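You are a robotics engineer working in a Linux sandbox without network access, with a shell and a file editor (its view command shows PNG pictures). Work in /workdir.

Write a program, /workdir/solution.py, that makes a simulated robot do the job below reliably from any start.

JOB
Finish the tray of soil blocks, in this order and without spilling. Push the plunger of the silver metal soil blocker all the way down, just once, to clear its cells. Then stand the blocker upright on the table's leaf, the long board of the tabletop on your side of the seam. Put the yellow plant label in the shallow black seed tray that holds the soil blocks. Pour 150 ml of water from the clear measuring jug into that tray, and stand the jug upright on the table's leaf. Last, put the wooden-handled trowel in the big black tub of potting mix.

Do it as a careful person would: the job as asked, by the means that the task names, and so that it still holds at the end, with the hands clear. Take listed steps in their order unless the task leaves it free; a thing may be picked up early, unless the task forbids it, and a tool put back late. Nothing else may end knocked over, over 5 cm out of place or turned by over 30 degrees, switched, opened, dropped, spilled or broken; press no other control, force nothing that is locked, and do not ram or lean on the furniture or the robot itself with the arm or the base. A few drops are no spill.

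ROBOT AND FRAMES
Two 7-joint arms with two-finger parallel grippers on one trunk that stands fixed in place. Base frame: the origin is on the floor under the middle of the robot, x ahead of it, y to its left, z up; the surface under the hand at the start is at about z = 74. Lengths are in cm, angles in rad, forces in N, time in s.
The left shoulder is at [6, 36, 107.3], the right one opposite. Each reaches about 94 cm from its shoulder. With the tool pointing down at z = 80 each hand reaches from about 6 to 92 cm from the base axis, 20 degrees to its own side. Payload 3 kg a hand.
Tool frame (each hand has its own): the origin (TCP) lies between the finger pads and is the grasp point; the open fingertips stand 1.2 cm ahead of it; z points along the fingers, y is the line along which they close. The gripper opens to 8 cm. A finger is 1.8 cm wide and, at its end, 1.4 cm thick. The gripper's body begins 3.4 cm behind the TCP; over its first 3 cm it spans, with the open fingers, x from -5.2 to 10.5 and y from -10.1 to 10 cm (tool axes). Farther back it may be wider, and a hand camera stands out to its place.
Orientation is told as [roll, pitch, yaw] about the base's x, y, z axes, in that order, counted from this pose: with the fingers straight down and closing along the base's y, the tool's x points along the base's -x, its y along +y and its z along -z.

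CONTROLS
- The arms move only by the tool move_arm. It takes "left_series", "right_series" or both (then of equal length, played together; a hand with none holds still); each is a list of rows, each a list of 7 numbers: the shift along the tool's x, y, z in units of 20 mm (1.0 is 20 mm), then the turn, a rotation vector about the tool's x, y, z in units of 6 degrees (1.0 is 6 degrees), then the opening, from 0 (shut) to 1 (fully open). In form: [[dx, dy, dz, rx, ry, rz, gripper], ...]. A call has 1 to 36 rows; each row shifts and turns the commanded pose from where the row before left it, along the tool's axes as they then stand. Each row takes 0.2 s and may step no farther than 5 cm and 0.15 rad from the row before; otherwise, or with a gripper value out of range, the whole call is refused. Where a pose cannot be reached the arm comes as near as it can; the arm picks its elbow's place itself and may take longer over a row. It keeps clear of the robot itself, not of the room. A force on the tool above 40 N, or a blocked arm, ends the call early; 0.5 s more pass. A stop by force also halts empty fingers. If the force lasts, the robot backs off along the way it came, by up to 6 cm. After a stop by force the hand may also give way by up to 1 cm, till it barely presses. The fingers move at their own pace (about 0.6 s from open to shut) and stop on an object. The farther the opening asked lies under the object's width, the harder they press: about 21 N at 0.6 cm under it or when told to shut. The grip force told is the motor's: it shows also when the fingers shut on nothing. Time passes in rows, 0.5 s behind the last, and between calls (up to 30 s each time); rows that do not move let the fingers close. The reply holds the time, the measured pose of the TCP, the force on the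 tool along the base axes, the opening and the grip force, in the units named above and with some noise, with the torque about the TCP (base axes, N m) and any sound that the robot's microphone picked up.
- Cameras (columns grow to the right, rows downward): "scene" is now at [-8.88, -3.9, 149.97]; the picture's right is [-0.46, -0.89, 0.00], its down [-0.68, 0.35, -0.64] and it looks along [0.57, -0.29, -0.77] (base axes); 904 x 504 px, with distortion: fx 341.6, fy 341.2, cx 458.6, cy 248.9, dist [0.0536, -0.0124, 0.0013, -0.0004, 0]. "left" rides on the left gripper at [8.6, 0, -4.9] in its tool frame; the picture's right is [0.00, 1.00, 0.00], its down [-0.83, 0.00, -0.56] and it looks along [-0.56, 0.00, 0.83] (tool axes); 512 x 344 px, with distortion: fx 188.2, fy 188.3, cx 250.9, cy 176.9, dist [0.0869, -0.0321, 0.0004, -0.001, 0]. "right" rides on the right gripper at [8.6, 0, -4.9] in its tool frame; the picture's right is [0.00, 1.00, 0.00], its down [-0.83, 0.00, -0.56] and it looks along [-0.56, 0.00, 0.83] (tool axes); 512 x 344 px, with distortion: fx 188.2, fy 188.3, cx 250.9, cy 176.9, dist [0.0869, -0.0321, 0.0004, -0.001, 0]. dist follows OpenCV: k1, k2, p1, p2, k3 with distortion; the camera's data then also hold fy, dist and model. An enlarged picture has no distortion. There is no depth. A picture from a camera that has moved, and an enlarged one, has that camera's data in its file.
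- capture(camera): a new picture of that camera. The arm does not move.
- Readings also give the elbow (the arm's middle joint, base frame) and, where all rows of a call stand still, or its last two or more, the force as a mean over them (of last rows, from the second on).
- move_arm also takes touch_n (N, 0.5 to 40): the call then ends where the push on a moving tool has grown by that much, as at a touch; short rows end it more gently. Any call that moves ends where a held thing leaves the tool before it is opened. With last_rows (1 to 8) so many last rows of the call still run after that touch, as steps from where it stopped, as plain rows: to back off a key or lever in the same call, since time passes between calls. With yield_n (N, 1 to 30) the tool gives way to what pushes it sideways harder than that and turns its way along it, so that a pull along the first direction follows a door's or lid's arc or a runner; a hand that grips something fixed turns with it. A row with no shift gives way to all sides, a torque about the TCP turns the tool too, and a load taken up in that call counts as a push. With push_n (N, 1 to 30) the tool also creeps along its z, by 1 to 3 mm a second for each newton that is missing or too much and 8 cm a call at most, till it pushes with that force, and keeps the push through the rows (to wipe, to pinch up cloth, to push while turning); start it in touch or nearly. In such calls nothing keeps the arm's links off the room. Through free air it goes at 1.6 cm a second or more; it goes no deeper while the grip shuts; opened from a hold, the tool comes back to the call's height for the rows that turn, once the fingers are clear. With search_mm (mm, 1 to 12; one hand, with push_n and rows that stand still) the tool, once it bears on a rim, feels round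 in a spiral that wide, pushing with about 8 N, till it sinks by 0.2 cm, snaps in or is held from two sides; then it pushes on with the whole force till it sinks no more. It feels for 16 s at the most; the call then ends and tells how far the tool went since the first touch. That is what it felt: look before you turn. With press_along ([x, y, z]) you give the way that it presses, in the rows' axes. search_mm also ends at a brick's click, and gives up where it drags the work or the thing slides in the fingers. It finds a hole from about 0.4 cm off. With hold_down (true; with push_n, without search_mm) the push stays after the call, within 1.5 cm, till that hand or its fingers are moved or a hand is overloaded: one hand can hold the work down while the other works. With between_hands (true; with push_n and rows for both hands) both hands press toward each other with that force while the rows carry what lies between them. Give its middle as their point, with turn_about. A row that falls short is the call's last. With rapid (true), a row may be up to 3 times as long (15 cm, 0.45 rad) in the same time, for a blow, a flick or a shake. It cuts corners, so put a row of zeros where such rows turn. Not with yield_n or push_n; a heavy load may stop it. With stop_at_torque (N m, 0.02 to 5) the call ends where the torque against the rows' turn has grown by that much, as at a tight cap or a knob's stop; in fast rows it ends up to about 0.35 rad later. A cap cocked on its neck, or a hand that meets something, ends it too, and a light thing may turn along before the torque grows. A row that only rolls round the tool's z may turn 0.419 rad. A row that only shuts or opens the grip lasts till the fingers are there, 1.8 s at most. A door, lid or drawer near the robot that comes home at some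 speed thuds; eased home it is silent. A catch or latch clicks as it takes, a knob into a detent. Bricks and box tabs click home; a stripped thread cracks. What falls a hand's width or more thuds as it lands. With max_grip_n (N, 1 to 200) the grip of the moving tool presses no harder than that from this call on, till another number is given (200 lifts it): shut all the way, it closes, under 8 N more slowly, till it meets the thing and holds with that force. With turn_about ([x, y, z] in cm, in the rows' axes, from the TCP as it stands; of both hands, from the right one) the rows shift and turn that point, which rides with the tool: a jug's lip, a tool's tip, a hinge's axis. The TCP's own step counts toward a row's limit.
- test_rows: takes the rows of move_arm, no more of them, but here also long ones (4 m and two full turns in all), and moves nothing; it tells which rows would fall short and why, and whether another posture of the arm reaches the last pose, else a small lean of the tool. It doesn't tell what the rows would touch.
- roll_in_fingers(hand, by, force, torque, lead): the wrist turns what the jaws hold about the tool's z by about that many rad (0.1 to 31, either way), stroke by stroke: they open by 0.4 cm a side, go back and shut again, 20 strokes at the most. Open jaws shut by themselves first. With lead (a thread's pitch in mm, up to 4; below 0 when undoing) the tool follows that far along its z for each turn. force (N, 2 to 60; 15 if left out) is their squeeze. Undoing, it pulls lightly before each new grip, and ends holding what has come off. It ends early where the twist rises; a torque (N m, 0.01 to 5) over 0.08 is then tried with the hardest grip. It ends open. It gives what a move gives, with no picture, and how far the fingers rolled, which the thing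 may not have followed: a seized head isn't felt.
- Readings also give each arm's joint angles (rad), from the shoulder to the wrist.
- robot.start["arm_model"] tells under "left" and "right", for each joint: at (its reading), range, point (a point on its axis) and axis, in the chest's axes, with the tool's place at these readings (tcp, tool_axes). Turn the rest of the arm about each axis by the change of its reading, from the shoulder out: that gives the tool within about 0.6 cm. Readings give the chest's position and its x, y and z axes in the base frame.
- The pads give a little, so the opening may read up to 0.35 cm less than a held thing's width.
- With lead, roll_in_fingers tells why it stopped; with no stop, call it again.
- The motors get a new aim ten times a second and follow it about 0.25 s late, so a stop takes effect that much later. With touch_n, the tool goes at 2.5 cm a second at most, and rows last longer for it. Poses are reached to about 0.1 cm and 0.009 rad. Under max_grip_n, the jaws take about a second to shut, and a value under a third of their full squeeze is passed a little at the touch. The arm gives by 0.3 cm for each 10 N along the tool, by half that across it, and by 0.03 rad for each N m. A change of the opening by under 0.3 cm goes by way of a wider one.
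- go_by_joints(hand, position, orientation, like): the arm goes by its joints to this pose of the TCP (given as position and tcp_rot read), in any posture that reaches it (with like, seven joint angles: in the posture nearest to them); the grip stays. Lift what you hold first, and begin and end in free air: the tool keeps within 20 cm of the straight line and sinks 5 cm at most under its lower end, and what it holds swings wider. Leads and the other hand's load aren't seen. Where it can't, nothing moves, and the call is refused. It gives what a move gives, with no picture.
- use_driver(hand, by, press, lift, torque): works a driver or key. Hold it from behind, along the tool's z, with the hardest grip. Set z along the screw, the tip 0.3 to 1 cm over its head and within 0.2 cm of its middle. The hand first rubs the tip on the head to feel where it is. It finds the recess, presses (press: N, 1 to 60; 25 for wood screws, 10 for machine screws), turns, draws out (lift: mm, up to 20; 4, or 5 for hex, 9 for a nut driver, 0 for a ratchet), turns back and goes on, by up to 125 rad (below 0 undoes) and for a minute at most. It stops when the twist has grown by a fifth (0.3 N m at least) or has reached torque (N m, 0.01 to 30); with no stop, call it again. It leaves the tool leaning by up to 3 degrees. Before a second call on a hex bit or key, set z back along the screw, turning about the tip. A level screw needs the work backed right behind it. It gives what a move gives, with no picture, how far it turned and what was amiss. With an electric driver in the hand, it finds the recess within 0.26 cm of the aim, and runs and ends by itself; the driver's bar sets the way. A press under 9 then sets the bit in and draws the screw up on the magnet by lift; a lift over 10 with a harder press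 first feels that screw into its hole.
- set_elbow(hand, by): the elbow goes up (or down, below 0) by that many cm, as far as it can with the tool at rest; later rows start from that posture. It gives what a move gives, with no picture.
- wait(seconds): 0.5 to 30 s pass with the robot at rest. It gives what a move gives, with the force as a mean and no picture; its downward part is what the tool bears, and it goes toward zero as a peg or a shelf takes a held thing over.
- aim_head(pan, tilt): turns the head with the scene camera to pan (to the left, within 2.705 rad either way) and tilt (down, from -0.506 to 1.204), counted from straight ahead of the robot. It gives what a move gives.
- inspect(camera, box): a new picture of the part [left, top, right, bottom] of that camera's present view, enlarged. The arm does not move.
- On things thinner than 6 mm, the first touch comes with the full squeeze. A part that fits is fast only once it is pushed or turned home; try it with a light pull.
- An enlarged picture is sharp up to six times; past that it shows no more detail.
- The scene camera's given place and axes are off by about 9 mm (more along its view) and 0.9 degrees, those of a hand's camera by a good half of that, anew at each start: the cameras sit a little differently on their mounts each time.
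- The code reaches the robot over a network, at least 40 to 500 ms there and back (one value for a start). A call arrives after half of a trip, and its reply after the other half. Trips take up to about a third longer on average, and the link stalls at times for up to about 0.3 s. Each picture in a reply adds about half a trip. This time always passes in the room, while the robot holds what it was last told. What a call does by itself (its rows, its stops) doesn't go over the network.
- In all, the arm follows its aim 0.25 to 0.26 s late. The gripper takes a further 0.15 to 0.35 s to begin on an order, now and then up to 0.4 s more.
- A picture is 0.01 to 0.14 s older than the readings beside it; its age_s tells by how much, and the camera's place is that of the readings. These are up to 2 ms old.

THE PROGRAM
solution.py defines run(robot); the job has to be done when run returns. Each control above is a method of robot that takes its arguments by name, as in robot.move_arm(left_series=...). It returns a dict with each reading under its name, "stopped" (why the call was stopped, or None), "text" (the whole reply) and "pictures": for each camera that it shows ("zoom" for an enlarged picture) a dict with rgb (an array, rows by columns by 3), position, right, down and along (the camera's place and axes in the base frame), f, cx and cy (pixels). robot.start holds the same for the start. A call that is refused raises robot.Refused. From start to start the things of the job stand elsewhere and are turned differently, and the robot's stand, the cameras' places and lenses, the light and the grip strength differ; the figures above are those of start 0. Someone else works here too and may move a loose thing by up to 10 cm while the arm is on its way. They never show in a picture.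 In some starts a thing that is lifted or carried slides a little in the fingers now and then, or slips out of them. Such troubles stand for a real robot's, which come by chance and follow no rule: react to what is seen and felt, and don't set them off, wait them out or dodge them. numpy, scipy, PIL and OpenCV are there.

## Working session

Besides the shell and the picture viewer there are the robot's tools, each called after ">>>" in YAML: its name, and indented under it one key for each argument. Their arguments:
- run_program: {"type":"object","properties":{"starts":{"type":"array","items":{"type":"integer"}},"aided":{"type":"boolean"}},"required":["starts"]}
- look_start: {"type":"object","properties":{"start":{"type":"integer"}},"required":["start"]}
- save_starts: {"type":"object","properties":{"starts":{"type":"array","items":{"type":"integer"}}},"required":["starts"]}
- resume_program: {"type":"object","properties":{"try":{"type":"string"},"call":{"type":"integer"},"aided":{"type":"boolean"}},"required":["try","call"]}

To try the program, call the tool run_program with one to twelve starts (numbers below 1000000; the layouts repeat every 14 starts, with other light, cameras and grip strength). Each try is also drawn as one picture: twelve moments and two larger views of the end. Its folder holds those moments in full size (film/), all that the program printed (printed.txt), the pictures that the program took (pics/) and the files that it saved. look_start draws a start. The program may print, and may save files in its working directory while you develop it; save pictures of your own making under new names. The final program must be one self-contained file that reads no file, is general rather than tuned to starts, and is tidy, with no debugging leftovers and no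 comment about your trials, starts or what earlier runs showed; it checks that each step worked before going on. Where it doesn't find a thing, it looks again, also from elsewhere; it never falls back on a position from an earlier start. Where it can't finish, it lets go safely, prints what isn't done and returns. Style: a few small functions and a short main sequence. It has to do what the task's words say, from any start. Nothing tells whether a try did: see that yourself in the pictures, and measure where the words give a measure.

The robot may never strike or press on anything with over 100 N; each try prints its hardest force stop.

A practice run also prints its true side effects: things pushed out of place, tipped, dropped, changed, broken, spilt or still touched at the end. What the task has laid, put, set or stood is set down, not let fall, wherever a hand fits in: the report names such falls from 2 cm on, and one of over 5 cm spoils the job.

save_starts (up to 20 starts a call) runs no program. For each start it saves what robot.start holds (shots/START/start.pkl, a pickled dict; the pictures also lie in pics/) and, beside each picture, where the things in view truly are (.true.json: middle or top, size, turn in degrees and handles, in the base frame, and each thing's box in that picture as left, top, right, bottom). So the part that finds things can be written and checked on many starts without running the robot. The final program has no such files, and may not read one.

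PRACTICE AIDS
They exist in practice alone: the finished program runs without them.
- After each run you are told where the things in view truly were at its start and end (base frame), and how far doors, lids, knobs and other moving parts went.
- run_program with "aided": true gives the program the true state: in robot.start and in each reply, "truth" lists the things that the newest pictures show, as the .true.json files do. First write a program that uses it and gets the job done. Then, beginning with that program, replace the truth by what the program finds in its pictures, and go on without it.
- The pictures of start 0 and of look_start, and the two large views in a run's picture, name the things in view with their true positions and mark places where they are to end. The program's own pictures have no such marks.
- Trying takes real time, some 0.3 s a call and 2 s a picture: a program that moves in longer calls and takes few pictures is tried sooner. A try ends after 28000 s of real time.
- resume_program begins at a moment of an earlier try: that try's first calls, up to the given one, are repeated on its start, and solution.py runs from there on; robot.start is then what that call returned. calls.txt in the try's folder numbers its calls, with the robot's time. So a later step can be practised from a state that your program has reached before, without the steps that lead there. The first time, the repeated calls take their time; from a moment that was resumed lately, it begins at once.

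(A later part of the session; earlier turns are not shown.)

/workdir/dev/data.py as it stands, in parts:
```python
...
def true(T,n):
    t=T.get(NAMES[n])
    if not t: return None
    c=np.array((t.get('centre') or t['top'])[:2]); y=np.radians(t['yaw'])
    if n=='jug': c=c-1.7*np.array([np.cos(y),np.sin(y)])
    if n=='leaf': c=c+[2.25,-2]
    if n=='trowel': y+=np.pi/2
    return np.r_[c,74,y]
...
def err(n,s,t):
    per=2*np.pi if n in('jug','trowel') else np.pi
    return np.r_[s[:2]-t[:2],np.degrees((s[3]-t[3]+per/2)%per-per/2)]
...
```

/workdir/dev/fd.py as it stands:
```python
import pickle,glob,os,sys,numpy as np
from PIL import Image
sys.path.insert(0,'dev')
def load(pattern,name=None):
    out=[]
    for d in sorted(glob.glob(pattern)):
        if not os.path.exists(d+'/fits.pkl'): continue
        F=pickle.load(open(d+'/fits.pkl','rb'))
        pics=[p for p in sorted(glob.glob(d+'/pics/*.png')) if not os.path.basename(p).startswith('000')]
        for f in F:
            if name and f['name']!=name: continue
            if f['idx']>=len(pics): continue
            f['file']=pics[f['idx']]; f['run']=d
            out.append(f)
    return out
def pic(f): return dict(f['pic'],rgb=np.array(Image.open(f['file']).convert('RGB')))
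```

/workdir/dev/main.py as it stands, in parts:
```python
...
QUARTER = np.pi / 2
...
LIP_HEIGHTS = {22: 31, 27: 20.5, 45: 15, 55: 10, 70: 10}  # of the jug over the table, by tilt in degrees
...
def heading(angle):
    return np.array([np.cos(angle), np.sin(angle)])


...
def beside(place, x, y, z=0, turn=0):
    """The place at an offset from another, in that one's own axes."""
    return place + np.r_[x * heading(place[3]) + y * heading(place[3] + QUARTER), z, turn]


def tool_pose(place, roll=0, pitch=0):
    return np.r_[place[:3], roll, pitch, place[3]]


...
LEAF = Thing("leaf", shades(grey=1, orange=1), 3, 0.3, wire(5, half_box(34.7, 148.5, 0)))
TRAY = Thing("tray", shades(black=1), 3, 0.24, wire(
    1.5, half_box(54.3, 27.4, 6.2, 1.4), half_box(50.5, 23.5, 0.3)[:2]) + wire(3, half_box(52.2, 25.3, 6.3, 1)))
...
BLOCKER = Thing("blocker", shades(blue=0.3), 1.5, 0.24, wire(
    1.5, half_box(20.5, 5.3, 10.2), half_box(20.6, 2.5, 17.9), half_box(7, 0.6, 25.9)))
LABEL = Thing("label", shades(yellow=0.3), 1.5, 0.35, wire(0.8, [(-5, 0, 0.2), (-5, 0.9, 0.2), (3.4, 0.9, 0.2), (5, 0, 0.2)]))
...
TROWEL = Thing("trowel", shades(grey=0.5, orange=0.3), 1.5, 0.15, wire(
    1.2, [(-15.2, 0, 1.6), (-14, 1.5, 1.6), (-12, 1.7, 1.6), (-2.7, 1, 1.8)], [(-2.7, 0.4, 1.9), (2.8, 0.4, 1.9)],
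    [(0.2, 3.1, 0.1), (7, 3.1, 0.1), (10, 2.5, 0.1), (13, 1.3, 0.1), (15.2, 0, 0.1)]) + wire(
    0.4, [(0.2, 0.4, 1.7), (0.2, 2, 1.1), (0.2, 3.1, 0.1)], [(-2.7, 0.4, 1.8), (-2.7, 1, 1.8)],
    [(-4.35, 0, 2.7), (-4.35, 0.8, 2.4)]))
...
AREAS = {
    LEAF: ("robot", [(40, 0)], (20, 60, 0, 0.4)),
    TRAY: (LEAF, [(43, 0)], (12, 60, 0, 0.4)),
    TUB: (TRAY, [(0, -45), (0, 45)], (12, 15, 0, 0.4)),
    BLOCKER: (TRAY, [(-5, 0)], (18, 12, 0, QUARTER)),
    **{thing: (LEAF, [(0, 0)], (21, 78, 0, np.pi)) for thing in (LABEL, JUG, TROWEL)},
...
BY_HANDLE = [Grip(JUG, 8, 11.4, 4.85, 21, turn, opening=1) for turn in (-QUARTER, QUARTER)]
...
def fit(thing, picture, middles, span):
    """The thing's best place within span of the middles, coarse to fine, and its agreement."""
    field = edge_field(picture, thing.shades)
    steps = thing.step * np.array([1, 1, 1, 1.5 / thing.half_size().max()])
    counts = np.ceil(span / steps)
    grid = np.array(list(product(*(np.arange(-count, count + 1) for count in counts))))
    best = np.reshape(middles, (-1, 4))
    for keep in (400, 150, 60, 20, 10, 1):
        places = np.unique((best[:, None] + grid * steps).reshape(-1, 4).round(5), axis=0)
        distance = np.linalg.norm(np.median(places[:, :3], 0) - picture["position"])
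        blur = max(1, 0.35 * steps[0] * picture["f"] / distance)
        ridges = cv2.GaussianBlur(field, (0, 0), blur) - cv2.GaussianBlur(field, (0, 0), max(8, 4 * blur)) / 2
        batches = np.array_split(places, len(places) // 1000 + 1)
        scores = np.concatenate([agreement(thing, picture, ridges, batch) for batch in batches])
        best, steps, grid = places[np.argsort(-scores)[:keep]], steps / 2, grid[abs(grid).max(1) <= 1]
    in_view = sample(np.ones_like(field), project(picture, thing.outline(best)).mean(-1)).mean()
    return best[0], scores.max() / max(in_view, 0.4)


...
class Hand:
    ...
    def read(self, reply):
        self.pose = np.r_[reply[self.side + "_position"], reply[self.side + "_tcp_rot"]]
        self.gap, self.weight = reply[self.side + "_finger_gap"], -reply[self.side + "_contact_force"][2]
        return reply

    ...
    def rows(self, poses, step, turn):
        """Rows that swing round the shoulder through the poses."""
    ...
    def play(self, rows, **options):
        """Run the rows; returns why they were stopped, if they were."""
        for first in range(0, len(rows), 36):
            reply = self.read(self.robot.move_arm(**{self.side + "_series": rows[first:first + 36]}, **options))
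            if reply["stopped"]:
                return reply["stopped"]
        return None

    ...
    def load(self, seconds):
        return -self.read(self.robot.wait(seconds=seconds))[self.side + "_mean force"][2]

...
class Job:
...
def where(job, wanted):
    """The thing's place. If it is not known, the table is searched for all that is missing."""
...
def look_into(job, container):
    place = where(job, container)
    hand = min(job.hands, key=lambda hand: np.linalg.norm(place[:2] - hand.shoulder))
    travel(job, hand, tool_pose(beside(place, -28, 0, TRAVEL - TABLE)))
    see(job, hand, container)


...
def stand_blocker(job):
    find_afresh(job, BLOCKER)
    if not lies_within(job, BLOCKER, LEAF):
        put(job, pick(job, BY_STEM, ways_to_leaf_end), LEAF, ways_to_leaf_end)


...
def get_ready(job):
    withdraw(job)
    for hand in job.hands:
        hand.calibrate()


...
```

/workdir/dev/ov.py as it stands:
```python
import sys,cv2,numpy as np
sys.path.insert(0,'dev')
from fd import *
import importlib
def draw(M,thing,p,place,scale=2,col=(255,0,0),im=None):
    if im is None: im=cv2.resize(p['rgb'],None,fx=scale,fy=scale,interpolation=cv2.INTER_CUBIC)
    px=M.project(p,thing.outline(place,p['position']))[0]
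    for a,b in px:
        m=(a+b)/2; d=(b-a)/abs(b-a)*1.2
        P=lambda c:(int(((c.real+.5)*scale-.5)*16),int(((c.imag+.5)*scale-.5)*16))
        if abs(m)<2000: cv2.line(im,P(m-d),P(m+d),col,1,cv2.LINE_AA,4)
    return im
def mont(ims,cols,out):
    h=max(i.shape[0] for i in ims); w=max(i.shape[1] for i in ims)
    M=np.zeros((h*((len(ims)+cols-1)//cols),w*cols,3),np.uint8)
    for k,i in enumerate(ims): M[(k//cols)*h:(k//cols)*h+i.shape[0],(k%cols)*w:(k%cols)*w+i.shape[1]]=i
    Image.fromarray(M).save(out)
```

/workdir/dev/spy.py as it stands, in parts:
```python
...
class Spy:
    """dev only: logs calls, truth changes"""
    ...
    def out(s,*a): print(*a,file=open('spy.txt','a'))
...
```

```bash
cd /workdir; ./sp 019_start123 "STEP water" "LACK" 260 | head -26;  ./sp 019_start123 "STEP lay_trowel" "TROUBLE" 170 | sed -e 's/#[0-9]* \(left\|right\)/\1/' -e 's/row [0-9 ]*(/(/' | uniq -c | head -24; ./sp 019_start119 "STEP lay_trowel" "TROUBLE" 120 | tail -14
```

```text
STEP water_tray
  #149 move l 310.5 [48.12 52.13 120.16] [-0.00 0.00 -0.00] [-0.1 -0.1 -0.2] gap 4.79 0.1 q [-1.9 -1.0 1.0 2.0 0.8 1.8 -1.1] 
  #150 go_b l 314.5 [47.98 51.99 119.98] [-0.00 0.0 0.00] [-0.6 -0.7 0.0] gap 4.79 0.1 q [-0.1 -0.4 -0.3 2.1 -0.1 1.4 -0.3] 
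FIT where/find_afresh jug [28.75  0.28 74.    2.11] q 0.49 err [ 1.37  0.54 -0.23] 6.7s
CHOSE jug 12 left turn -1.57 lean 0.00 [24.66  7.16 95.9   0.    0.    0.54] [72.09 24.65 97.1   1.22  0.   -1.64] r [34 34 34 34 74 73 71 70 67] tw [2.3 -0.7] 0.0s
  #154 move l 329.0 [24.44 7.35 95.79] [0.00 0.0 0.53] [0.9 -0.4 0.0] gap 7.99 0.0 q [0.3 -0.6 0.7 2.8 0.5 0.8 1.1] 
FIT see/approach jug [27.11 -0.05 74.    2.12] q 0.49 err [-0.27  0.21  0.18] 0.8s
CHOSE jug 12 left turn -1.57 lean 0.00 [22.97  6.8  95.9   0.    0.    0.54] [72.09 24.65 97.1   1.22  0.   -1.64] r [33 33 33 33 74 73 71 70 67] tw [2.4 -0.7] 0.0s
  #157 move l 331.4 [22.99 6.77 95.76] [0.00 -0.00 0.54] [0.5 0.5 -0.1] gap 7.99 0.1 q [0.4 -0.6 0.8 2.8 0.5 0.8 1.2] 
  #158 move l 339.2 [23.02 6.79 85.45] [0.00 0.0 0.54] [0.5 0.3 0.1] gap 7.99 0.0 q [0.2 -0.2 1.0 2.9 0.4 0.4 1.3] 
FIT check_unmoved/pick jug [27.25 -0.05 74.    2.12] q 0.46 err [-0.13  0.21  0.18] 0.1s
  #160 move l 342.1 [23.03 6.78 85.49] [0.00 0.0 0.54] [-0.2 0.06 0.36] gap 4.84 37.8 q [0.2 -0.2 1.0 2.9 0.4 0.4 1.3] 
      TRUE measuring jug [26.3 1.5 81.2] 120.0 0
  #161 move l 344.3 [22.95 6.87 88.84] [0.00 -0.00 0.54] [0.7 0.0 -5.0] gap 4.83 37.1 q [0.3 -0.4 0.9 2.9 0.5 0.5 1.2] 
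      TRUE measuring jug [26.2 1.6 84.5] 120.0 0
  #162 move l 347.4 [22.92 6.8 106.42] [-0.00 0.00 0.54] [0.3 -0.8 -5.3] gap 4.81 37.5 q [0.4 -0.8 0.6 2.7 0.4 1.2 1.2] 
      TRUE measuring jug [26.2 1.5 102.1] 120.0 1
CHOSE jug 3 left turn -1.57 lean 0.00 [ 79.21  24.13 107.93   0.38   0.    -1.64] [72.09 24.65 97.1   1.22  0.   -1.64] r [74 73 71 70 67] tw [-0.7 -0.7] 0.0s
  #164 move l 355.6 [68.44 14.08 107.76] [0.31 -0.00 -1.19] [-0.3 0.1 -4.8] gap 4.81 37.0 q [0.0 0.2 0.4 1.8 -0.4 0.9 -0.6] 
      TRUE measuring jug [64.2 12.4 101.7] 20.0 19
  #165 move l 358.2 [79.3 24.01 108.14] [0.39 -0.00 -1.64] [0.1 -0.6 -4.1] gap 4.81 37.4 q [-0.2 0.4 0.4 1.6 -0.3 0.8 -1.3] 
      TRUE measuring jug [75.3 24.3 101.8] -5.0 23
FIT see/pour tray [81.37 21.08 74.   -0.07] q 0.40 err [ 0.07  0.08 -0.17] 0.4s
CHOSE jug 3 left turn -1.57 lean 0.00 [ 79.59  24.22 107.93   0.38   0.    -1.64] [72.47 24.74 97.1   1.22  0.   -1.64] r [74 74 72 70 67] tw [-0.7 -0.7] 0.0s
  #168 move l 363.1 [77.24 24.53 97.49] [0.77 0.0 -1.64] [0.1 0.0 -5.0] gap 4.8 37.1 q [0.2 0.5 -0.1 1.9 -0.8 -0.1 -0.7] 
      TRUE measuring jug [75.9 24.6 90.0] -6.0 45
      1 STEP lay_trowel
      1   #275 move l 1196.2 [48.0 51.96 119.98] [-0.00 -0.00 0.0] [-0.7 0.1 -0.8] gap 7.93 0.0 q [-0.4 -0.4 0.0 2.1 0.0 1.4 -0.4] 
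      1   #276 go_b l 1197.8 [48.0 52.01 120.02] [-0.00 -0.00 0.0] [0.2 -0.1 -0.6] gap 7.93 0.2 q [-0.1 -0.4 -0.3 2.1 -0.1 1.4 -0.3] 
      1 FIT where/find_afresh trowel [56.59 97.36 74.   -2.99] q 0.39 err [  23.49  112.06 -171.12] 4.5s
      1   #279 move r 1207.8 [53.13 -12.81 110.19] [0.00 0.00 -0.07] [-0.7 0.9 0.0] gap 4.82 0.1 q [0.6 -0.1 -0.1 2.1 -0.0 1.1 0.5] 
      1 FIT see/look_into tub [ 79.84 -15.26  74.    -0.06] q 0.32 err [-0.06 -0.76 -1.72] 0.3s
      3   left hand would fall short: (row 4: the arm is stretched; short by 5.6 cm and 0.01 rad; another posture of the arm reaches the last pose)
      3   left hand would fall short: (row 4: the arm is stretched; short by 5.6 cm and 0.01 rad; no clear posture reaches the last pose 
      1   left hand would fall short: (row 4: the arm is stretched; short by 11.7 cm and 0.07 rad; another posture of the arm reaches the last
      3   left hand would fall short: (row 4: the arm is stretched; short by 11.7 cm and 0.07 rad; another posture of the arm reaches the l
      1   left hand would fall short: (row 4: the arm is stretched; short by 11.7 cm and 0.07 rad; another posture of the arm reaches the last po
      2   left hand would fall short: (row 4: the arm is stretched; short by 5.6 cm and 0.01 rad; no clear posture reaches the last po
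      2   left hand would fall short: (row 4: the arm is stretched; short by 11.7 cm and 0.07 rad; another posture of the arm reaches
      1   left hand would fall short: (row 4: the arm is stretched; short by 5.5 cm and 0.29 rad; another posture of the arm reaches the last pose)
      1   left hand would fall short: (row 4: the arm is stretched; short by 5.6 cm and 0.01 rad; no clear posture reaches the last po
      2   left hand would fall short: (row 4: the arm is stretched; short by 5.5 cm and 0.29 rad; another posture of the arm reaches the last pose)
      1   left hand would fall short: (row 12: the arm is stretched; short by 1.2 cm and 0.03 rad; no clear posture reaches the last pose from here; it
      1   left hand would fall short: (row 4: the arm is stretched; short by 11.7 cm and 0.07 rad; no clear posture reaches the la
      1   left hand would fall short: (row 13: the arm is stretched; short by 8.5 cm and 0.20 rad; no clear posture reaches the last pose from here; it do
      2   left hand would fall short: (row 4: the arm is stretched; short by 5.5 cm and 0.29 rad; no clear posture reaches the last p
      1   left hand would fall short: (row 13: the arm is stretched; short by 1.6 cm and 0.03 rad; no clear posture reaches the last pose from here; it do
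      1   left hand would fall short: (row 4: the arm is stretched; short by 5.5 cm and 0.29 rad; no clear posture reaches the last p
      1   left hand would fall short: (row 4: the arm is stretched; short by 11.7 cm and 0.07 rad; no clear posture reaches the la
      1   left hand would fall short: (row 13: the arm is stretched; short by 3.1 cm and 0.08 rad; no clear posture reaches the last pose from here; it
FIT see/look_into tub [ 79.62 -24.45  74.    -0.03] q 0.32 err [-0.28  0.05  0.1 ] 0.3s
CHOSE trowel 432 right turn 0.00 lean 0.25 [ 32.24 -23.58  84.8    0.     0.25   0.04] [ 69.38 -24.11  82.3    0.     0.
  #138 move r 566.5 [32.2 -23.4 84.79] [0.00 0.25 0.04] [0.0 0.3 0.4] gap 4.8 0.0 q [0.4 -0.1 0.0 2.9 0.2 0.6 0.2] 
FIT see/approach trowel [ 33.11 -24.8   74.     0.01] q 0.44 err [ 0.01 -0.1   0.38] 0.5s
CHOSE trowel 432 right turn 0.00 lean 0.25 [ 31.86 -24.81  84.8    0.     0.25   0.01] [ 69.38 -24.11  82.3    0.     0.
  #141 move r 569.5 [31.89 -24.68 84.9] [-0.00 0.25 0.00] [-0.8 0.2 0.7] gap 4.8 0.0 q [0.4 -0.2 0.0 2.9 0.2 0.6 0.2] 
  #142 move r 577.1 [31.58 -24.86 75.41] [-0.00 0.25 0.00] [-1.1 0.1 1.4] gap 4.8 0.1 q [0.3 0.2 0.1 2.9 0.3 0.3 0.1] st
FIT check_unmoved/pick trowel [ 33.58 -24.7   74.     0.01] q 0.24 err [ 0.48 -0.    0.38] 0.1s
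  #144 move r 580.2 [31.62 -24.86 75.44] [-0.00 0.24 0.00] [0.06 -0.26 0.77] gap 0.87 34.8 q [0.3 0.2 0.1 2.9 0.3 0.3 0.
  #145 move r 582.1 [31.83 -24.84 77.81] [-0.00 0.25 0.00] [-0.4 0.7 -1.6] gap 0.87 35.1 q [0.4 0.1 0.0 2.9 0.3 0.3 0.1]
      TRUE garden trowel [33.3 -24.8 77.0] -90.0 84
  #146 move r 585.0 [30.93 -12.53 77.84] [-0.00 0.25 0.00] [-0.4 0.4 0.5] gap 0.0 24.9 q [0.5 0.2 0.2 2.7 0.3 0.4 0.4] s
      TRUE garden trowel [33.4 -18.5 74.6] -92.0 84
TROUBLE Trouble('the trowel slipped out')
```

```bash
cd /workdir; ./sp 019_start123 "#168" "STEP lay_tr" 250 | grep -v TRUE | awk '{ if (length($0)>130 && $0 !~ /reach|stopp/) print substr($0,1,130); else print }' | head -60; python3 - <<'E'
import sys; sys.path.insert(0,'dev')
from ov import *
import main as M
F=load('runs/019_start123','trowel')
for f in F[:3]: print(f['file'],f['score'],f['err'])
f=F[1]; p=pic(f); t,s=M.fit(M.TROWEL,p,f['true'],(4,4,0,.1)); print(s)
im=draw(M,M.TROWEL,p,f['place'],2); mont([draw(M,M.TROWEL,p,t,2,(0,255,0),im)],1,'/tmp/m.png')
E
```

```text
  #168 move l 363.1 [77.24 24.53 97.49] [0.77 0.0 -1.64] [0.1 0.0 -5.0] gap 4.8 37.1 q [0.2 0.5 -0.1 1.9 -0.8 -0.1 -0.7] 
LACK 150.5 tilt 44.8 full 4.98
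  #172 move l 436.7 [76.8 24.44 96.69] [0.83 0.0 -1.65] [-0.3 0.5 -4.5] gap 4.84 36.5 q [0.5 0.5 -0.5 2.0 -0.8 -0.2 -0.6] 
LACK 145.4 tilt 47.9 full 4.98
  #175 move l 448.6 [76.25 24.54 95.79] [0.88 -0.00 -1.63] [0.1 -0.1 -5.2] gap 4.84 36.6 q [0.7 0.6 -0.7 2.0 -0.7 -0.4 -0.6] 
LACK 158.7 tilt 50.9 full 4.98
  #178 move l 460.5 [75.67 24.51 94.91] [0.94 0.00 -1.64] [-0.6 -0.5 -5.4] gap 4.84 37.1 q [0.8 0.7 -0.9 2.0 -0.6 -0.5 -0.6] 
LACK 151.5 tilt 53.9 full 4.98
  #181 move l 472.4 [75.16 24.48 95.03] [0.99 0.0 -1.64] [-0.2 0.6 -5.0] gap 4.84 37.4 q [0.8 0.7 -0.8 2.1 -0.4 -0.6 -0.8] 
LACK 135.2 tilt 57.2 full 4.98
  #184 move l 484.3 [74.83 24.55 95.39] [1.02 -0.00 -1.63] [-0.1 0.6 -5.0] gap 4.78 36.7 q [0.5 0.6 -0.4 2.1 -0.0 -0.6 -1.3] 
LACK 89.3 tilt 58.9 full 4.98
  #187 move l 496.4 [74.78 24.5 95.65] [1.02 -0.00 -1.64] [-0.2 0.2 -4.1] gap 4.78 36.7 q [0.5 0.6 -0.4 2.1 -0.0 -0.6 -1.3] 
LACK 81.2 tilt 58.9 full 4.98
  #190 move l 529.0 [74.73 24.38 96.04] [1.03 0.00 -1.64] [0.2 -0.3 -4.5] gap 4.78 36.6 q [0.6 0.6 -0.4 2.2 0.0 -0.6 -1.3] 
LACK 85.3 tilt 59.2 full 4.98
  #193 move l 562.1 [74.56 24.29 96.69] [1.04 0.01 -1.63] [0.3 -0.1 -5.1] gap 4.78 36.8 q [0.6 0.6 -0.5 2.2 -0.0 -0.6 -1.3] 
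  #194 move l 566.9 [79.61 24.2 107.99] [0.38 0.00 -1.64] [-0.4 -0.1 -4.9] gap 4.77 35.3 q [0.1 0.4 0.1 1.6 -0.1 0.8 -1.4] 
TROUBLE Trouble('the arm fell short')
  #195 move l 575.0 [35.66 3.69 110.08] [0.09 0.00 0.00] [0.2 0.0 -3.3] gap 4.76 34.8 q [0.6 -0.3 0.3 2.3 0.0 1.2 0.8] 
  #196 move l 580.2 [22.95 6.79 91.48] [-0.00 0.00 0.54] [0.6 0.5 -3.8] gap 4.71 32.0 q [0.6 -0.4 0.5 2.9 0.3 0.6 1.4] 
  #197 move l 584.5 [23.0 6.66 86.8] [-0.01 0.00 0.54] [-0.3 -0.1 -3.7] gap 4.71 31.8 q [0.6 -0.2 0.5 2.9 0.3 0.4 1.4] | stopped in row 18 (left hand): the force on the tool changed by as much as was asked; the c
  #198 move l 586.5 [23.01 6.66 86.81] [-0.00 0.0 0.55] [-0.21 0.05 -0.09] gap 8.0 0.1 q [0.6 -0.2 0.5 2.9 0.3 0.4 1.4] 
  #199 move l 588.4 [22.98 6.69 96.63] [-0.00 0.0 0.55] [0.8 0.3 0.0] gap 8.0 0.0 q [0.6 -0.5 0.5 2.9 0.3 0.8 1.4] 
  #200 move l 594.0 [48.18 51.82 119.91] [-0.00 0.00 0.0] [-0.4 0.2 0.3] gap 8.0 0.0 q [0.3 -0.4 -0.5 2.1 -0.2 1.4 -0.2] 
  #201 go_b l 595.5 [47.98 52.01 120.03] [-0.00 -0.00 0.0] [0.8 0.4 0.3] gap 8.0 0.0 q [-0.0 -0.4 -0.3 2.1 -0.1 1.4 -0.3] 
FIT where/find_afresh jug [28.09  0.75 74.    1.98] q 0.46 err [1.43 0.41 0.67] 7.3s
CHOSE jug 12 left turn -1.57 lean 0.00 [24.88  8.08 95.9   0.    0.    0.41] [71.63 21.73 97.1   1.22  0.   -2.04] r [33 33 33 33 
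  #205 move l 610.3 [24.78 7.98 95.89] [0.00 0.00 0.41] [-0.7 0.1 0.4] gap 8.0 0.1 q [0.4 -0.6 0.7 2.8 0.5 0.8 1.0] 
FIT see/approach jug [26.5   0.52 74.    1.97] q 0.49 err [-0.16  0.18 -0.17] 0.8s
CHOSE jug 12 left turn -1.57 lean 0.00 [23.4   7.89 95.9   0.    0.    0.4 ] [71.63 21.73 97.1   1.22  0.   -2.04] r [33 33 33 33 
  #208 move l 612.8 [23.39 7.86 95.88] [-0.00 0.00 0.39] [0.7 -0.3 -0.1] gap 8.0 0.0 q [0.4 -0.6 0.7 2.9 0.5 0.8 1.0] 
  #209 move l 620.5 [23.36 7.99 85.33] [-0.00 0.00 0.39] [-0.6 0.0 0.5] gap 8.0 0.2 q [0.2 -0.2 0.9 2.9 0.4 0.4 1.1] 
FIT check_unmoved/pick jug [26.59  0.52 74.    1.97] q 0.37 err [-0.07  0.18 -0.17] 0.1s
  #211 move l 623.5 [23.37 7.98 85.35] [0.0 0.00 0.39] [0.02 -0.15 0.28] gap 4.85 38.3 q [0.2 -0.2 0.9 2.9 0.4 0.4 1.1] 
  #212 move l 625.7 [23.45 8.09 88.87] [0.0 -0.00 0.39] [0.0 0.0 -3.6] gap 4.84 37.6 q [0.3 -0.4 0.8 2.9 0.5 0.5 1.1] 
  #213 move l 628.8 [23.49 7.79 106.54] [0.0 -0.00 0.39] [-0.9 -0.1 -5.3] gap 4.81 36.7 q [0.4 -0.8 0.6 2.7 0.4 1.2 1.0] 
CHOSE jug 3 left turn -1.57 lean 0.00 [ 77.98  18.48 107.93   0.38   0.    -2.04] [71.63 21.73 97.1   1.22  0.   -2.04] r [74 73 7
  #215 move l 637.1 [71.16 13.47 107.38] [0.33 -0.00 -1.73] [-0.4 -0.3 -4.3] gap 4.81 37.3 q [0.0 0.3 0.4 1.8 -0.2 0.7 -1.3] 
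  #216 move l 638.9 [78.0 18.53 107.39] [0.38 -0.01 -2.03] [0.8 -0.5 -4.6] gap 4.81 36.8 q [-0.1 0.4 0.4 1.6 -0.1 0.8 -1.8] 
FIT see/pour tray [81.09 17.05 74.   -0.08] q 0.29 err [-0.21 -3.95 -0.76] 0.5s
CHOSE jug 3 left turn -1.57 lean 0.00 [ 79.34  20.21 107.93   0.38   0.    -1.65] [72.22 20.8  97.1   1.22  0.   -1.65] r [75 74 7
  #219 move l 645.1 [76.94 20.54 97.72] [0.78 0.00 -1.66] [-0.2 0.2 -4.6] gap 4.81 37.0 q [0.4 0.5 -0.3 2.0 -0.7 -0.1 -0.8] 
LACK 71.0 tilt 44.7 full 4.98
  #221 move l 657.3 [76.64 20.46 96.9] [0.82 0.0 -1.64] [-0.1 -0.5 -4.1] gap 4.81 36.7 q [0.6 0.5 -0.5 2.0 -0.7 -0.2 -0.7] 
LACK 75.1 tilt 47.4 full 4.98
  #224 move l 689.2 [76.09 20.45 96.11] [0.87 -0.00 -1.65] [0.7 0.4 -4.3] gap 4.81 37.2 q [0.7 0.6 -0.7 2.0 -0.6 -0.3 -0.7] 
LACK 72.0 tilt 50.3 full 4.98
  #227 move l 720.9 [75.79 20.52 95.37] [0.90 0.00 -1.65] [0.7 0.0 -4.4] gap 4.81 36.7 q [0.8 0.7 -0.7 2.0 -0.5 -0.4 -0.7] 
LACK 77.1 tilt 52.1 full 4.98
  #230 move l 752.8 [75.42 20.55 94.66] [0.96 -0.00 -1.65] [0.5 0.3 -4.1] gap 4.81 36.4 q [0.9 0.7 -0.9 2.0 -0.5 -0.5 -0.6] 
LACK 82.2 tilt 54.9 full 4.98
  #233 move l 784.6 [74.77 20.53 95.12] [1.00 0.00 -1.65] [0.9 -0.2 -5.1] gap 4.81 36.7 q [1.0 0.8 -0.9 2.1 -0.4 -0.6 -0.6] 
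LACK 82.2 tilt 57.5 full 4.98
  #236 move l 816.5 [74.27 20.71 95.49] [1.04 0.00 -1.65] [0.8 0.3 -4.3] gap 4.81 36.4 q [0.8 0.6 -0.6 2.1 -0.0 -0.6 -1.2] 
LACK 48.6 tilt 59.7 full 4.98
  #239 move l 848.4 [74.25 20.61 95.63] [1.04 0.00 -1.64] [-0.7 -1.0 -3.6] gap 4.81 36.7 q [0.8 0.6 -0.6 2.1 -0.0 -0.6 -1.2] 
LACK 49.6 tilt 60.0 full 4.98
  #242 move l 880.5 [74.22 20.52 95.92] [1.05 0.00 -1.63] [-0.2 1.0 -3.7] gap 4.81 36.3 q [0.8 0.6 -0.6 2.1 0.0 -0.6 -1.2] 
LACK 44.5 tilt 60.4 full 4.98
runs/019_start123/pics/009_scene.png 0.30552524 [ 21.24375    117.87188    -28.61695004]
runs/019_start123/pics/327_scene.png 0.39104727 [  23.49375    112.05938   -171.1167103]
runs/019_start123/pics/373_scene.png 0.39240757 [  23.49375    112.05938   -171.1167103]
0.44846314
```

View /tmp/m.png

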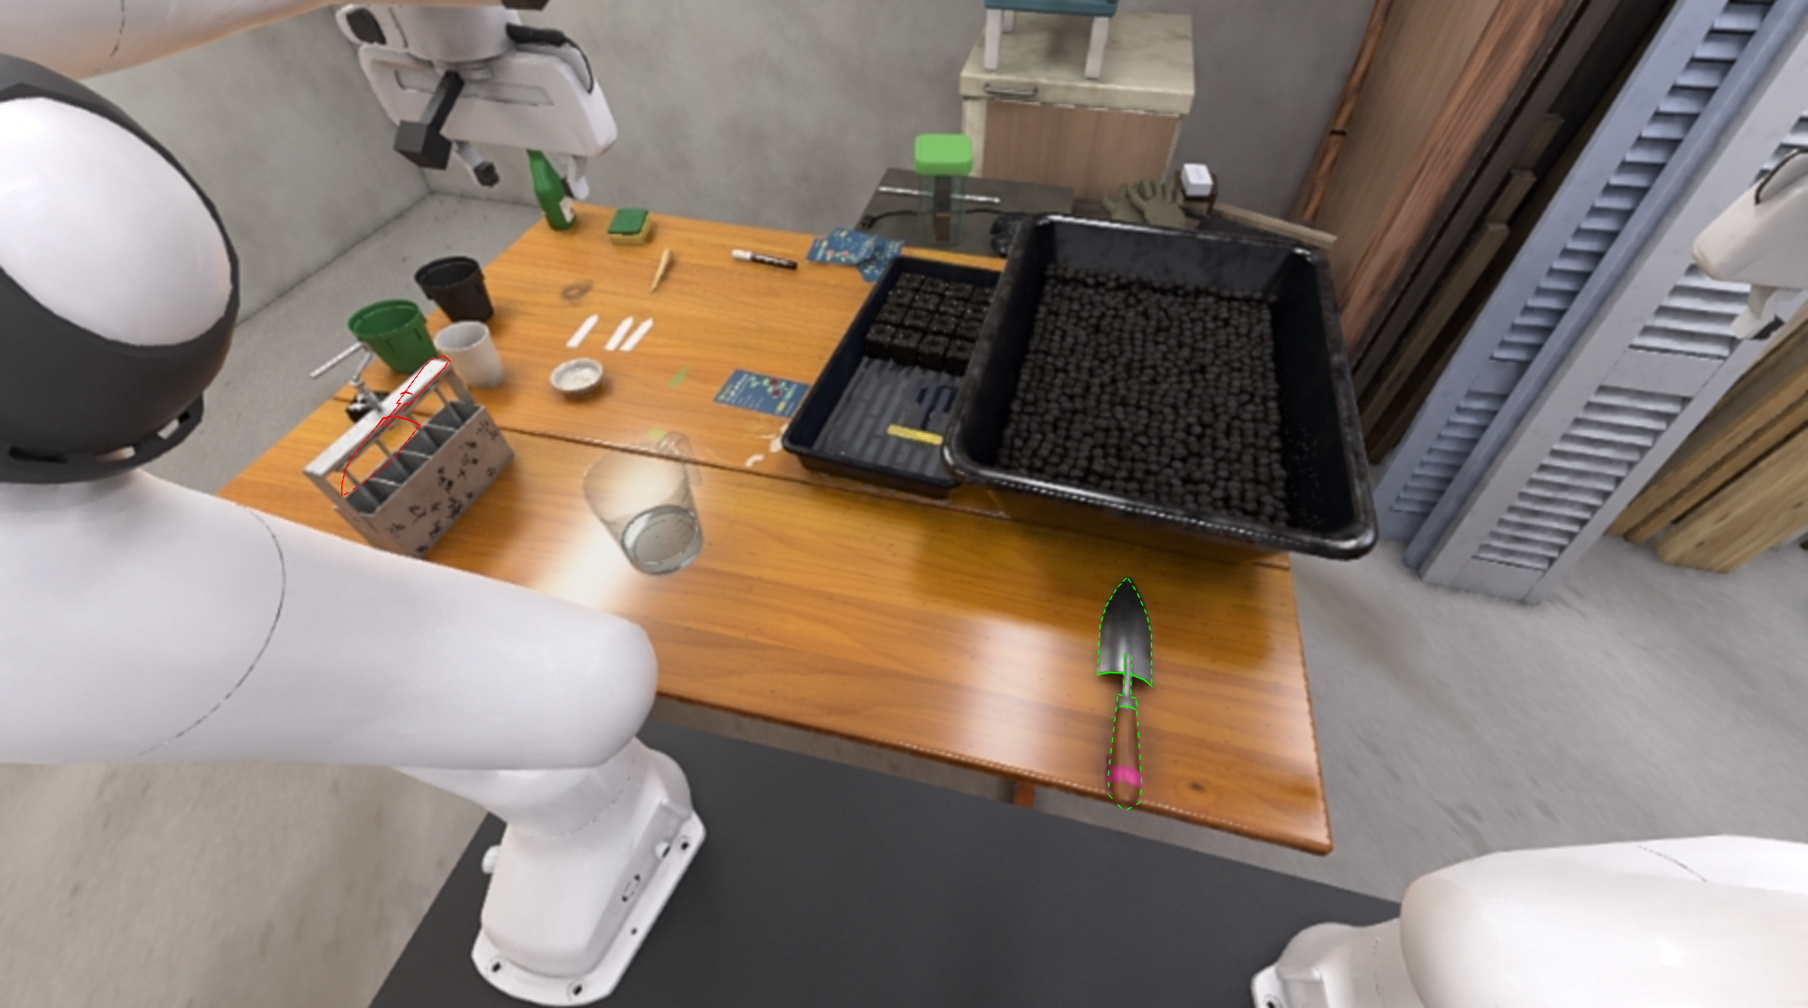

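```bash
cd /workdir; python3 - <<'E'
import pickle
d=pickle.load(open('/workdir/shots/0/start.pkl','rb')); m=d['arm_model']['left']
print([j['range'] for j in m['joints']] if 'joints' in m else m)
s=open('dev/main.py').read()
s=s.replace('''        best, steps, grid = places[np.argsort(-scores)[:keep]], steps / 2, grid[abs(grid).max(1) <= 1]
''','''        ranked = places[np.argsort(-scores)[:30 * keep]]
        _, best_in_cell = np.unique(ranked // (2.1 * steps), axis=0, return_index=True)
        best, steps, grid = ranked[np.sort(best_in_cell)[:keep]], steps / 2, grid[abs(grid).max(1) <= 1]
''').replace("(400, 150, 60, 20, 10, 1)","(1000, 200, 40, 10, 4, 1)")
open('dev/main.py','w').write(s)
E
cat > dev/e13.py <<'E'

def run(robot):
    global SPY
    SPY=Spy(robot); job=Job(SPY); get_ready(job); L,R=job.hands
    stand_blocker(job); look_into(job,TRAY); grip=BY_HANDLE[0]; L.opening=1
    for turn in (.5,.8,1.1):
        lip=beside(where(job,TRAY),-16,0,0,turn)
        def pose(d):
            t=np.radians(d); back,up=15*heading(t)-2.9*heading(t+QUARTER)
            return tool_pose(beside(lip,back,0,np.interp(d,list(LIP_HEIGHTS),list(LIP_HEIGHTS.values()))+up,grip.turn),roll=t)
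        SPY.out('TURN',turn)
        for d in (22,45,52,56,59,62,65,68,72):
            L.play(L.rows([pose(d)],1.5 if d<46 else .5,.05 if d<46 else .02))
        L.play(L.rows([pose(22)],2,.08))
E
cat dev/main.py dev/spy.py dev/hook.py dev/e13.py > solution.py
cat > dev/h1.py <<'E'
import sys,time; sys.path.insert(0,'dev')
from fd import *
import data
from main import *
np.set_printoptions(precision=2,suppress=True,linewidth=200)
rng=np.random.default_rng(1); R={}
part=int(sys.argv[1]); names=sys.argv[2:]
for d in sorted(glob.glob('runs/01[4679]_*'))[part::2]:
    P=[p for p in data.run(d) if p['cam']=='scene']
    for p in P[:1]+P[1:][-1:]:
        T={t:data.true(p['T'],t.name) for t in AREAS}
        for t in (LEAF,TRAY): T[t][3]=(T[t][3]+QUARTER)%np.pi-QUARTER
        T['robot']=np.array([0,0,74,0.])
        for th,(base,offs,span) in AREAS.items():
            if th.name not in names or T[th] is None or (p is not P[0] and th in(BLOCKER,LABEL)) or (th is TROWEL and T[th][0]>55): continue
            b=T[base]+rng.uniform(-1,1,4)*[2,2,0,.03]; t0=time.process_time()
            pl,s=fit(th,p,[beside(b,*o) for o in offs],span); e=data.err(th.name,pl,T[th])
            R.setdefault(th.name,[]).append((s,*abs(e),time.process_time()-t0))
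            if np.hypot(*e[:2])>5 or abs(e[2])>8: print(p['file'],th.name,e,'%.2f'%s,'true %.2f'%fit(th,p,T[th],(3,3,0,0))[1])
for k,v in R.items(): v=np.array(v); print(k,len(v),np.percentile(v[:,0],[0,50]),v[:,1:].max(0))
E
(OMP_NUM_THREADS=1 python3 dev/h1.py 0 leaf tray tub blocker label trowel > /tmp/h0 2>&1 &) ; (OMP_NUM_THREADS=1 python3 dev/h1.py 1 leaf tray tub blocker label trowel > /tmp/h1 2>&1 &)
```

```text
{'at': [0.25639, -0.05027, 0.08395, 1.79996, 0.00419, 1.39173, 0.33947], 'range': [[-2.86234, 2.86234], [-1.72788, 1.72788], [-2.86234, 2.86234], [0.10472, 3.03687], [-2.86234, 2.86234], [-0.57596, 3.12414], [-3.64774, 2.07694]], 'point': [[6.0, 36.0, 0.0], [6.0, 36.0, 0.0], [4.46, 36.4, 31.56], [12.23, 33.65, 31.97], [49.23, 20.55, 33.25], [49.23, 20.55, 33.25], [57.53, 17.62, 22.56]], 'axis': [[0.0, 0.0, -1.0], [0.2536, 0.9673, 0.0], [0.0486, -0.0127, -0.9987], [0.3337, 0.9427, 0.0042], [-0.9279, 0.3277, 0.178], [0.333, 0.9429, 0.0001], [-0.0001, 0.0, 1.0]], 'slides': [False, False, False, False, False, False, False], 'tcp': [57.53, 17.62, 12.56], 'tool_axes': [[-1.0, 0.0001, -0.0001], [0.0001, 1.0, 0.0], [0.0001, 0.0, -1.0]]}
```

>>> run_program:
  starts: [123,113]
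  aided: true

```text
start 123: the program ran to its end; ended at 131 s after 57 calls; force stops 0; side effects: none; picture: runs/020_start123/film.png
truly, at the start (base frame, cm): soil blocker plunger middle [69.4, 21.8, 85.1], slid to -0.0 (shut 0.0, open 5.3); soil blocker middle [69.3, 21.8, 83.2], turned -180.0 degrees; table leaf top [35.0, 40.0, 74.0], turned 180.0 degrees; plant label middle [22.7, 23.3, 74.1], turned 72.0 degrees; seed tray middle [81.3, 21.0, 77.2], turned 176.0 degrees; measuring jug middle [26.5, 1.2, 81.2], turned 121.0 degrees; garden trowel middle [33.1, -14.7, 74.6], turned -90.0 degrees; mixing tub middle [79.9, -14.5, 81.8], turned 178.0 degrees
truly, at the end (base frame, cm): soil blocker middle [39.5, 84.9, 82.7], turned 178.0 degrees; table leaf top [35.0, 40.0, 74.0], turned 180.0 degrees; plant label middle [22.7, 23.3, 74.1], turned 72.0 degrees; seed tray middle [81.3, 21.0, 77.2], turned 176.0 degrees; measuring jug middle [26.5, 1.2, 81.2], turned 121.0 degrees; garden trowel middle [33.1, -14.7, 74.6], turned -90.0 degrees; mixing tub middle [79.9, -14.5, 81.8], turned 178.0 degrees; soil block middle [86.8, 29.4, 76.6], turned 176.0 degrees; seed packet middle [72.1, 46.2, 74.1], turned -4.0 degrees; soil block middle [86.4, 24.6, 76.6], turned 176.0 degrees; soil block middle [85.9, 19.8, 76.6], turned 176.0 degrees; soil block middle [92.8, 29.0, 76.6], turned 175.0 degrees; soil block middle [92.4, 24.2, 76.6], turned 177.0 degrees; soil block middle [85.5, 15.0, 76.6], turned 176.0 degrees; soil block middle [91.9, 19.4, 76.6], turned 175.0 degrees; soil block middle [98.1, 28.6, 76.6], turned 177.0 degrees
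truly, parts that move: soil blocker plunger slides from 0 (shut) to 53 (open) mm: -0 at the start, -0 to -0 on the way, -0 at the end

start 113: the program ran to its end; ended at 125 s after 57 calls; force stops 0; side effects: none; picture: runs/020_start113/film.png
truly, at the start (base frame, cm): soil blocker plunger middle [74.4, 6.8, 85.1], slid to -0.0 (shut 0.0, open 5.3); soil blocker middle [74.3, 6.8, 83.2], turned -180.0 degrees; table leaf top [40.0, 25.0, 74.0], turned 180.0 degrees; plant label middle [43.2, 42.0, 74.1], turned 59.0 degrees; seed tray middle [86.3, 6.0, 77.2], turned 176.0 degrees; measuring jug middle [32.8, -16.0, 81.2], turned 171.0 degrees; garden trowel middle [38.1, -29.7, 74.6], turned -90.0 degrees; mixing tub middle [84.9, -29.5, 81.8], turned 178.0 degrees
truly, at the end (base frame, cm): table leaf top [40.0, 25.0, 74.0], turned 180.0 degrees; plant label middle [43.2, 42.0, 74.1], turned 59.0 degrees; seed tray middle [86.3, 6.0, 77.2], turned 176.0 degrees; measuring jug middle [32.8, -16.0, 81.2], turned 171.0 degrees; garden trowel middle [38.1, -29.7, 74.6], turned -90.0 degrees; mixing tub middle [84.9, -29.5, 81.8], turned 178.0 degrees; soil block middle [91.8, 14.4, 76.6], turned 176.0 degrees; seed packet middle [77.1, 31.2, 74.1], turned -4.0 degrees; soil block middle [91.4, 9.6, 76.6], turned 176.0 degrees; soil block middle [90.9, 4.8, 76.6], turned 176.0 degrees; soil block middle [97.8, 14.0, 76.6], turned 175.0 degrees; soil block middle [97.4, 9.2, 76.6], turned 177.0 degrees; soil block middle [90.5, 0.0, 76.6], turned 176.0 degrees; soil block middle [96.9, 4.4, 76.6], turned 175.0 degrees; soil block middle [103.1, 13.6, 76.6], turned 176.0 degrees; soil block middle [96.5, -0.4, 76.6], turned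 175.0 degrees
truly, parts that move: soil blocker plunger slides from 0 (shut) to 53 (open) mm: -0 at the start, -0 to -0 on the way, -0 at the end
```

```bash
cd /workdir; for s in 123 113; do ./sp 020_start$s TURN xxx 200 | awk '/TURN/{n=0;print;next}{n++; if(n==1||n==2||n==6||n==9)print}'; done; cat /tmp/h0 /tmp/h1
```

```text
TURN 0.5
  #28 move l 78.9 [78.79 28.5 107.81] [0.37 -0.00 -1.13] [-0.6 -0.5 0.7] gap 7.98 0.1 q [0.0 0.4 0.2 1.6 -0.4 0.8 -0.8] 
  #29 move l 81.4 [76.54 27.59 97.65] [0.78 0.00 -1.12] [-0.2 -0.3 -0.3] gap 7.98 0.0 q [0.3 0.4 -0.2 1.9 -1.2 0.4 0.1] 
  #33 move l 87.7 [73.83 26.18 95.87] [1.08 -0.00 -1.12] [-0.3 0.0 0.2] gap 7.98 0.2 q [0.5 0.4 -0.3 2.0 -1.9 0.5 0.8] 
  #36 move l 92.0 [71.84 25.28 97.42] [1.25 -0.00 -1.13] [0.8 -0.2 0.2] gap 7.98 0.1 q [0.6 0.4 -0.3 2.1 -2.0 0.7 1.0] 
TURN 0.8
  #38 move l 96.9 [76.22 32.21 108.06] [0.38 0.00 -0.83] [0.8 0.4 -0.4] gap 7.98 0.0 q [0.1 0.3 -0.0 1.7 -0.4 0.9 -0.5] 
  #39 move l 99.3 [74.52 30.68 97.39] [0.78 -0.00 -0.82] [-0.2 -0.4 0.0] gap 7.98 0.0 q [0.4 0.4 -0.3 1.9 -1.1 0.6 0.2] 
  #43 move l 105.7 [72.15 28.6 95.86] [1.08 0.00 -0.82] [-0.3 0.9 0.2] gap 7.98 0.0 q [0.6 0.4 -0.4 2.0 -1.5 0.7 0.7] 
  #46 move l 110.0 [70.47 27.2 97.39] [1.25 0.00 -0.83] [0.7 -0.2 -0.2] gap 7.98 0.1 q [0.7 0.4 -0.4 2.1 -1.7 0.9 0.8] 
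TURN 1.1
  #48 move l 115.1 [72.67 35.02 108.0] [0.39 -0.00 -0.53] [0.6 0.4 -0.2] gap 7.98 0.1 q [0.2 0.3 -0.2 1.8 -0.4 1.0 -0.3] 
  #49 move l 117.5 [71.41 33.02 97.49] [0.78 0.00 -0.53] [0.3 0.4 -0.6] gap 7.98 0.0 q [0.4 0.4 -0.3 1.9 -1.0 0.8 0.3] 
  #53 move l 124.1 [70.01 30.42 95.87] [1.08 -0.00 -0.52] [0.1 -0.1 0.4] gap 7.98 0.0 q [0.6 0.4 -0.4 2.0 -1.3 1.0 0.7] 
  #56 move l 128.4 [68.92 28.56 97.41] [1.25 0.00 -0.52] [0.0 0.6 -0.2] gap 7.98 0.0 q [0.7 0.5 -0.4 2.0 -1.3 1.1 0.8] 
TURN 0.5
  #28 move l 76.7 [82.72 13.43 108.09] [0.38 -0.00 -1.10] [-0.5 -0.9 1.0] gap 8.0 0.0 q [0.3 0.7 0.1 1.1 -0.4 1.1 -0.6] 
  #29 move l 78.9 [80.77 12.43 97.47] [0.78 0.00 -1.10] [0.2 -0.2 0.7] gap 8.0 0.0 q [0.5 0.7 -0.2 1.5 -0.9 0.6 -0.0] 
  #33 move l 84.7 [77.87 11.11 95.77] [1.07 0.00 -1.10] [-0.9 0.7 0.1] gap 8.0 0.1 q [0.8 0.7 -0.4 1.7 -1.3 0.6 0.5] 
  #36 move l 88.5 [76.0 10.06 97.28] [1.25 0.00 -1.10] [1.1 -0.9 -0.4] gap 8.0 0.0 q [0.9 0.6 -0.5 1.7 -1.5 0.7 0.7] 
TURN 0.8
  #38 move l 93.3 [80.09 17.11 107.89] [0.38 -0.00 -0.80] [0.0 1.3 -0.1] gap 8.0 0.0 q [0.4 0.6 -0.1 1.3 -0.3 1.1 -0.4] 
  #39 move l 95.5 [78.48 15.62 97.54] [0.78 0.00 -0.79] [0.6 0.4 0.4] gap 8.0 0.0 q [0.6 0.6 -0.3 1.6 -0.8 0.8 0.1] 
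  #43 move l 101.3 [76.28 13.32 95.86] [1.08 0.00 -0.80] [-0.3 -1.0 -0.1] gap 8.0 0.2 q [0.8 0.7 -0.4 1.6 -1.1 0.9 0.5] 
  #46 move l 105.1 [74.67 11.91 97.38] [1.25 0.0 -0.80] [-0.1 0.1 -0.2] gap 8.0 0.2 q [0.9 0.7 -0.5 1.7 -1.3 1.0 0.6] 
TURN 1.1
  #48 move l 110.0 [76.66 19.76 107.93] [0.38 -0.01 -0.49] [0.0 0.1 0.1] gap 8.0 0.1 q [0.4 0.5 -0.2 1.4 -0.3 1.2 -0.1] 
  #49 move l 112.4 [75.41 17.85 97.49] [0.78 0.00 -0.50] [-0.2 0.0 0.6] gap 8.0 0.1 q [0.6 0.6 -0.3 1.5 -0.7 1.0 0.3] 
  #53 move l 118.2 [73.95 15.15 95.9] [1.07 0.0 -0.50] [-0.4 0.2 0.1] gap 8.0 0.0 q [0.8 0.7 -0.4 1.5 -0.9 1.2 0.5] 
  #56 move l 122.4 [72.92 13.19 97.36] [1.26 -0.00 -0.50] [-0.1 0.3 0.1] gap 8.0 0.1 q [0.9 0.8 -0.4 1.5 -1.0 1.3 0.6] 
runs/017_start120/pics/009_scene.png leaf [ 2.05  7.26 -1.17] 0.41 true 0.28
leaf 10 [0.4  0.44] [2.05 7.26 1.61 0.75]
tray 10 [0.5  0.53] [2.58 2.04 0.89 0.78]
tub 10 [0.31 0.37] [1.99 2.03 1.52 0.51]
blocker 8 [0.37 0.42] [2.31 2.3  1.25 0.64]
label 8 [0.58 0.62] [2.16 2.92 1.81 0.65]
trowel 10 [0.41 0.43] [1.7  2.14 2.79 2.93]
leaf 13 [0.41 0.47] [2.45 2.15 2.34 0.78]
tray 13 [0.48 0.54] [2.97 1.92 1.63 0.81]
tub 13 [0.29 0.34] [2.19 3.1  2.87 0.51]
blocker 8 [0.31 0.42] [1.67 1.3  1.08 0.67]
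label 8 [0.61 0.65] [2.34 2.56 1.59 0.63]
trowel 13 [0.41 0.44] [1.67 1.46 2.59 2.99]
```

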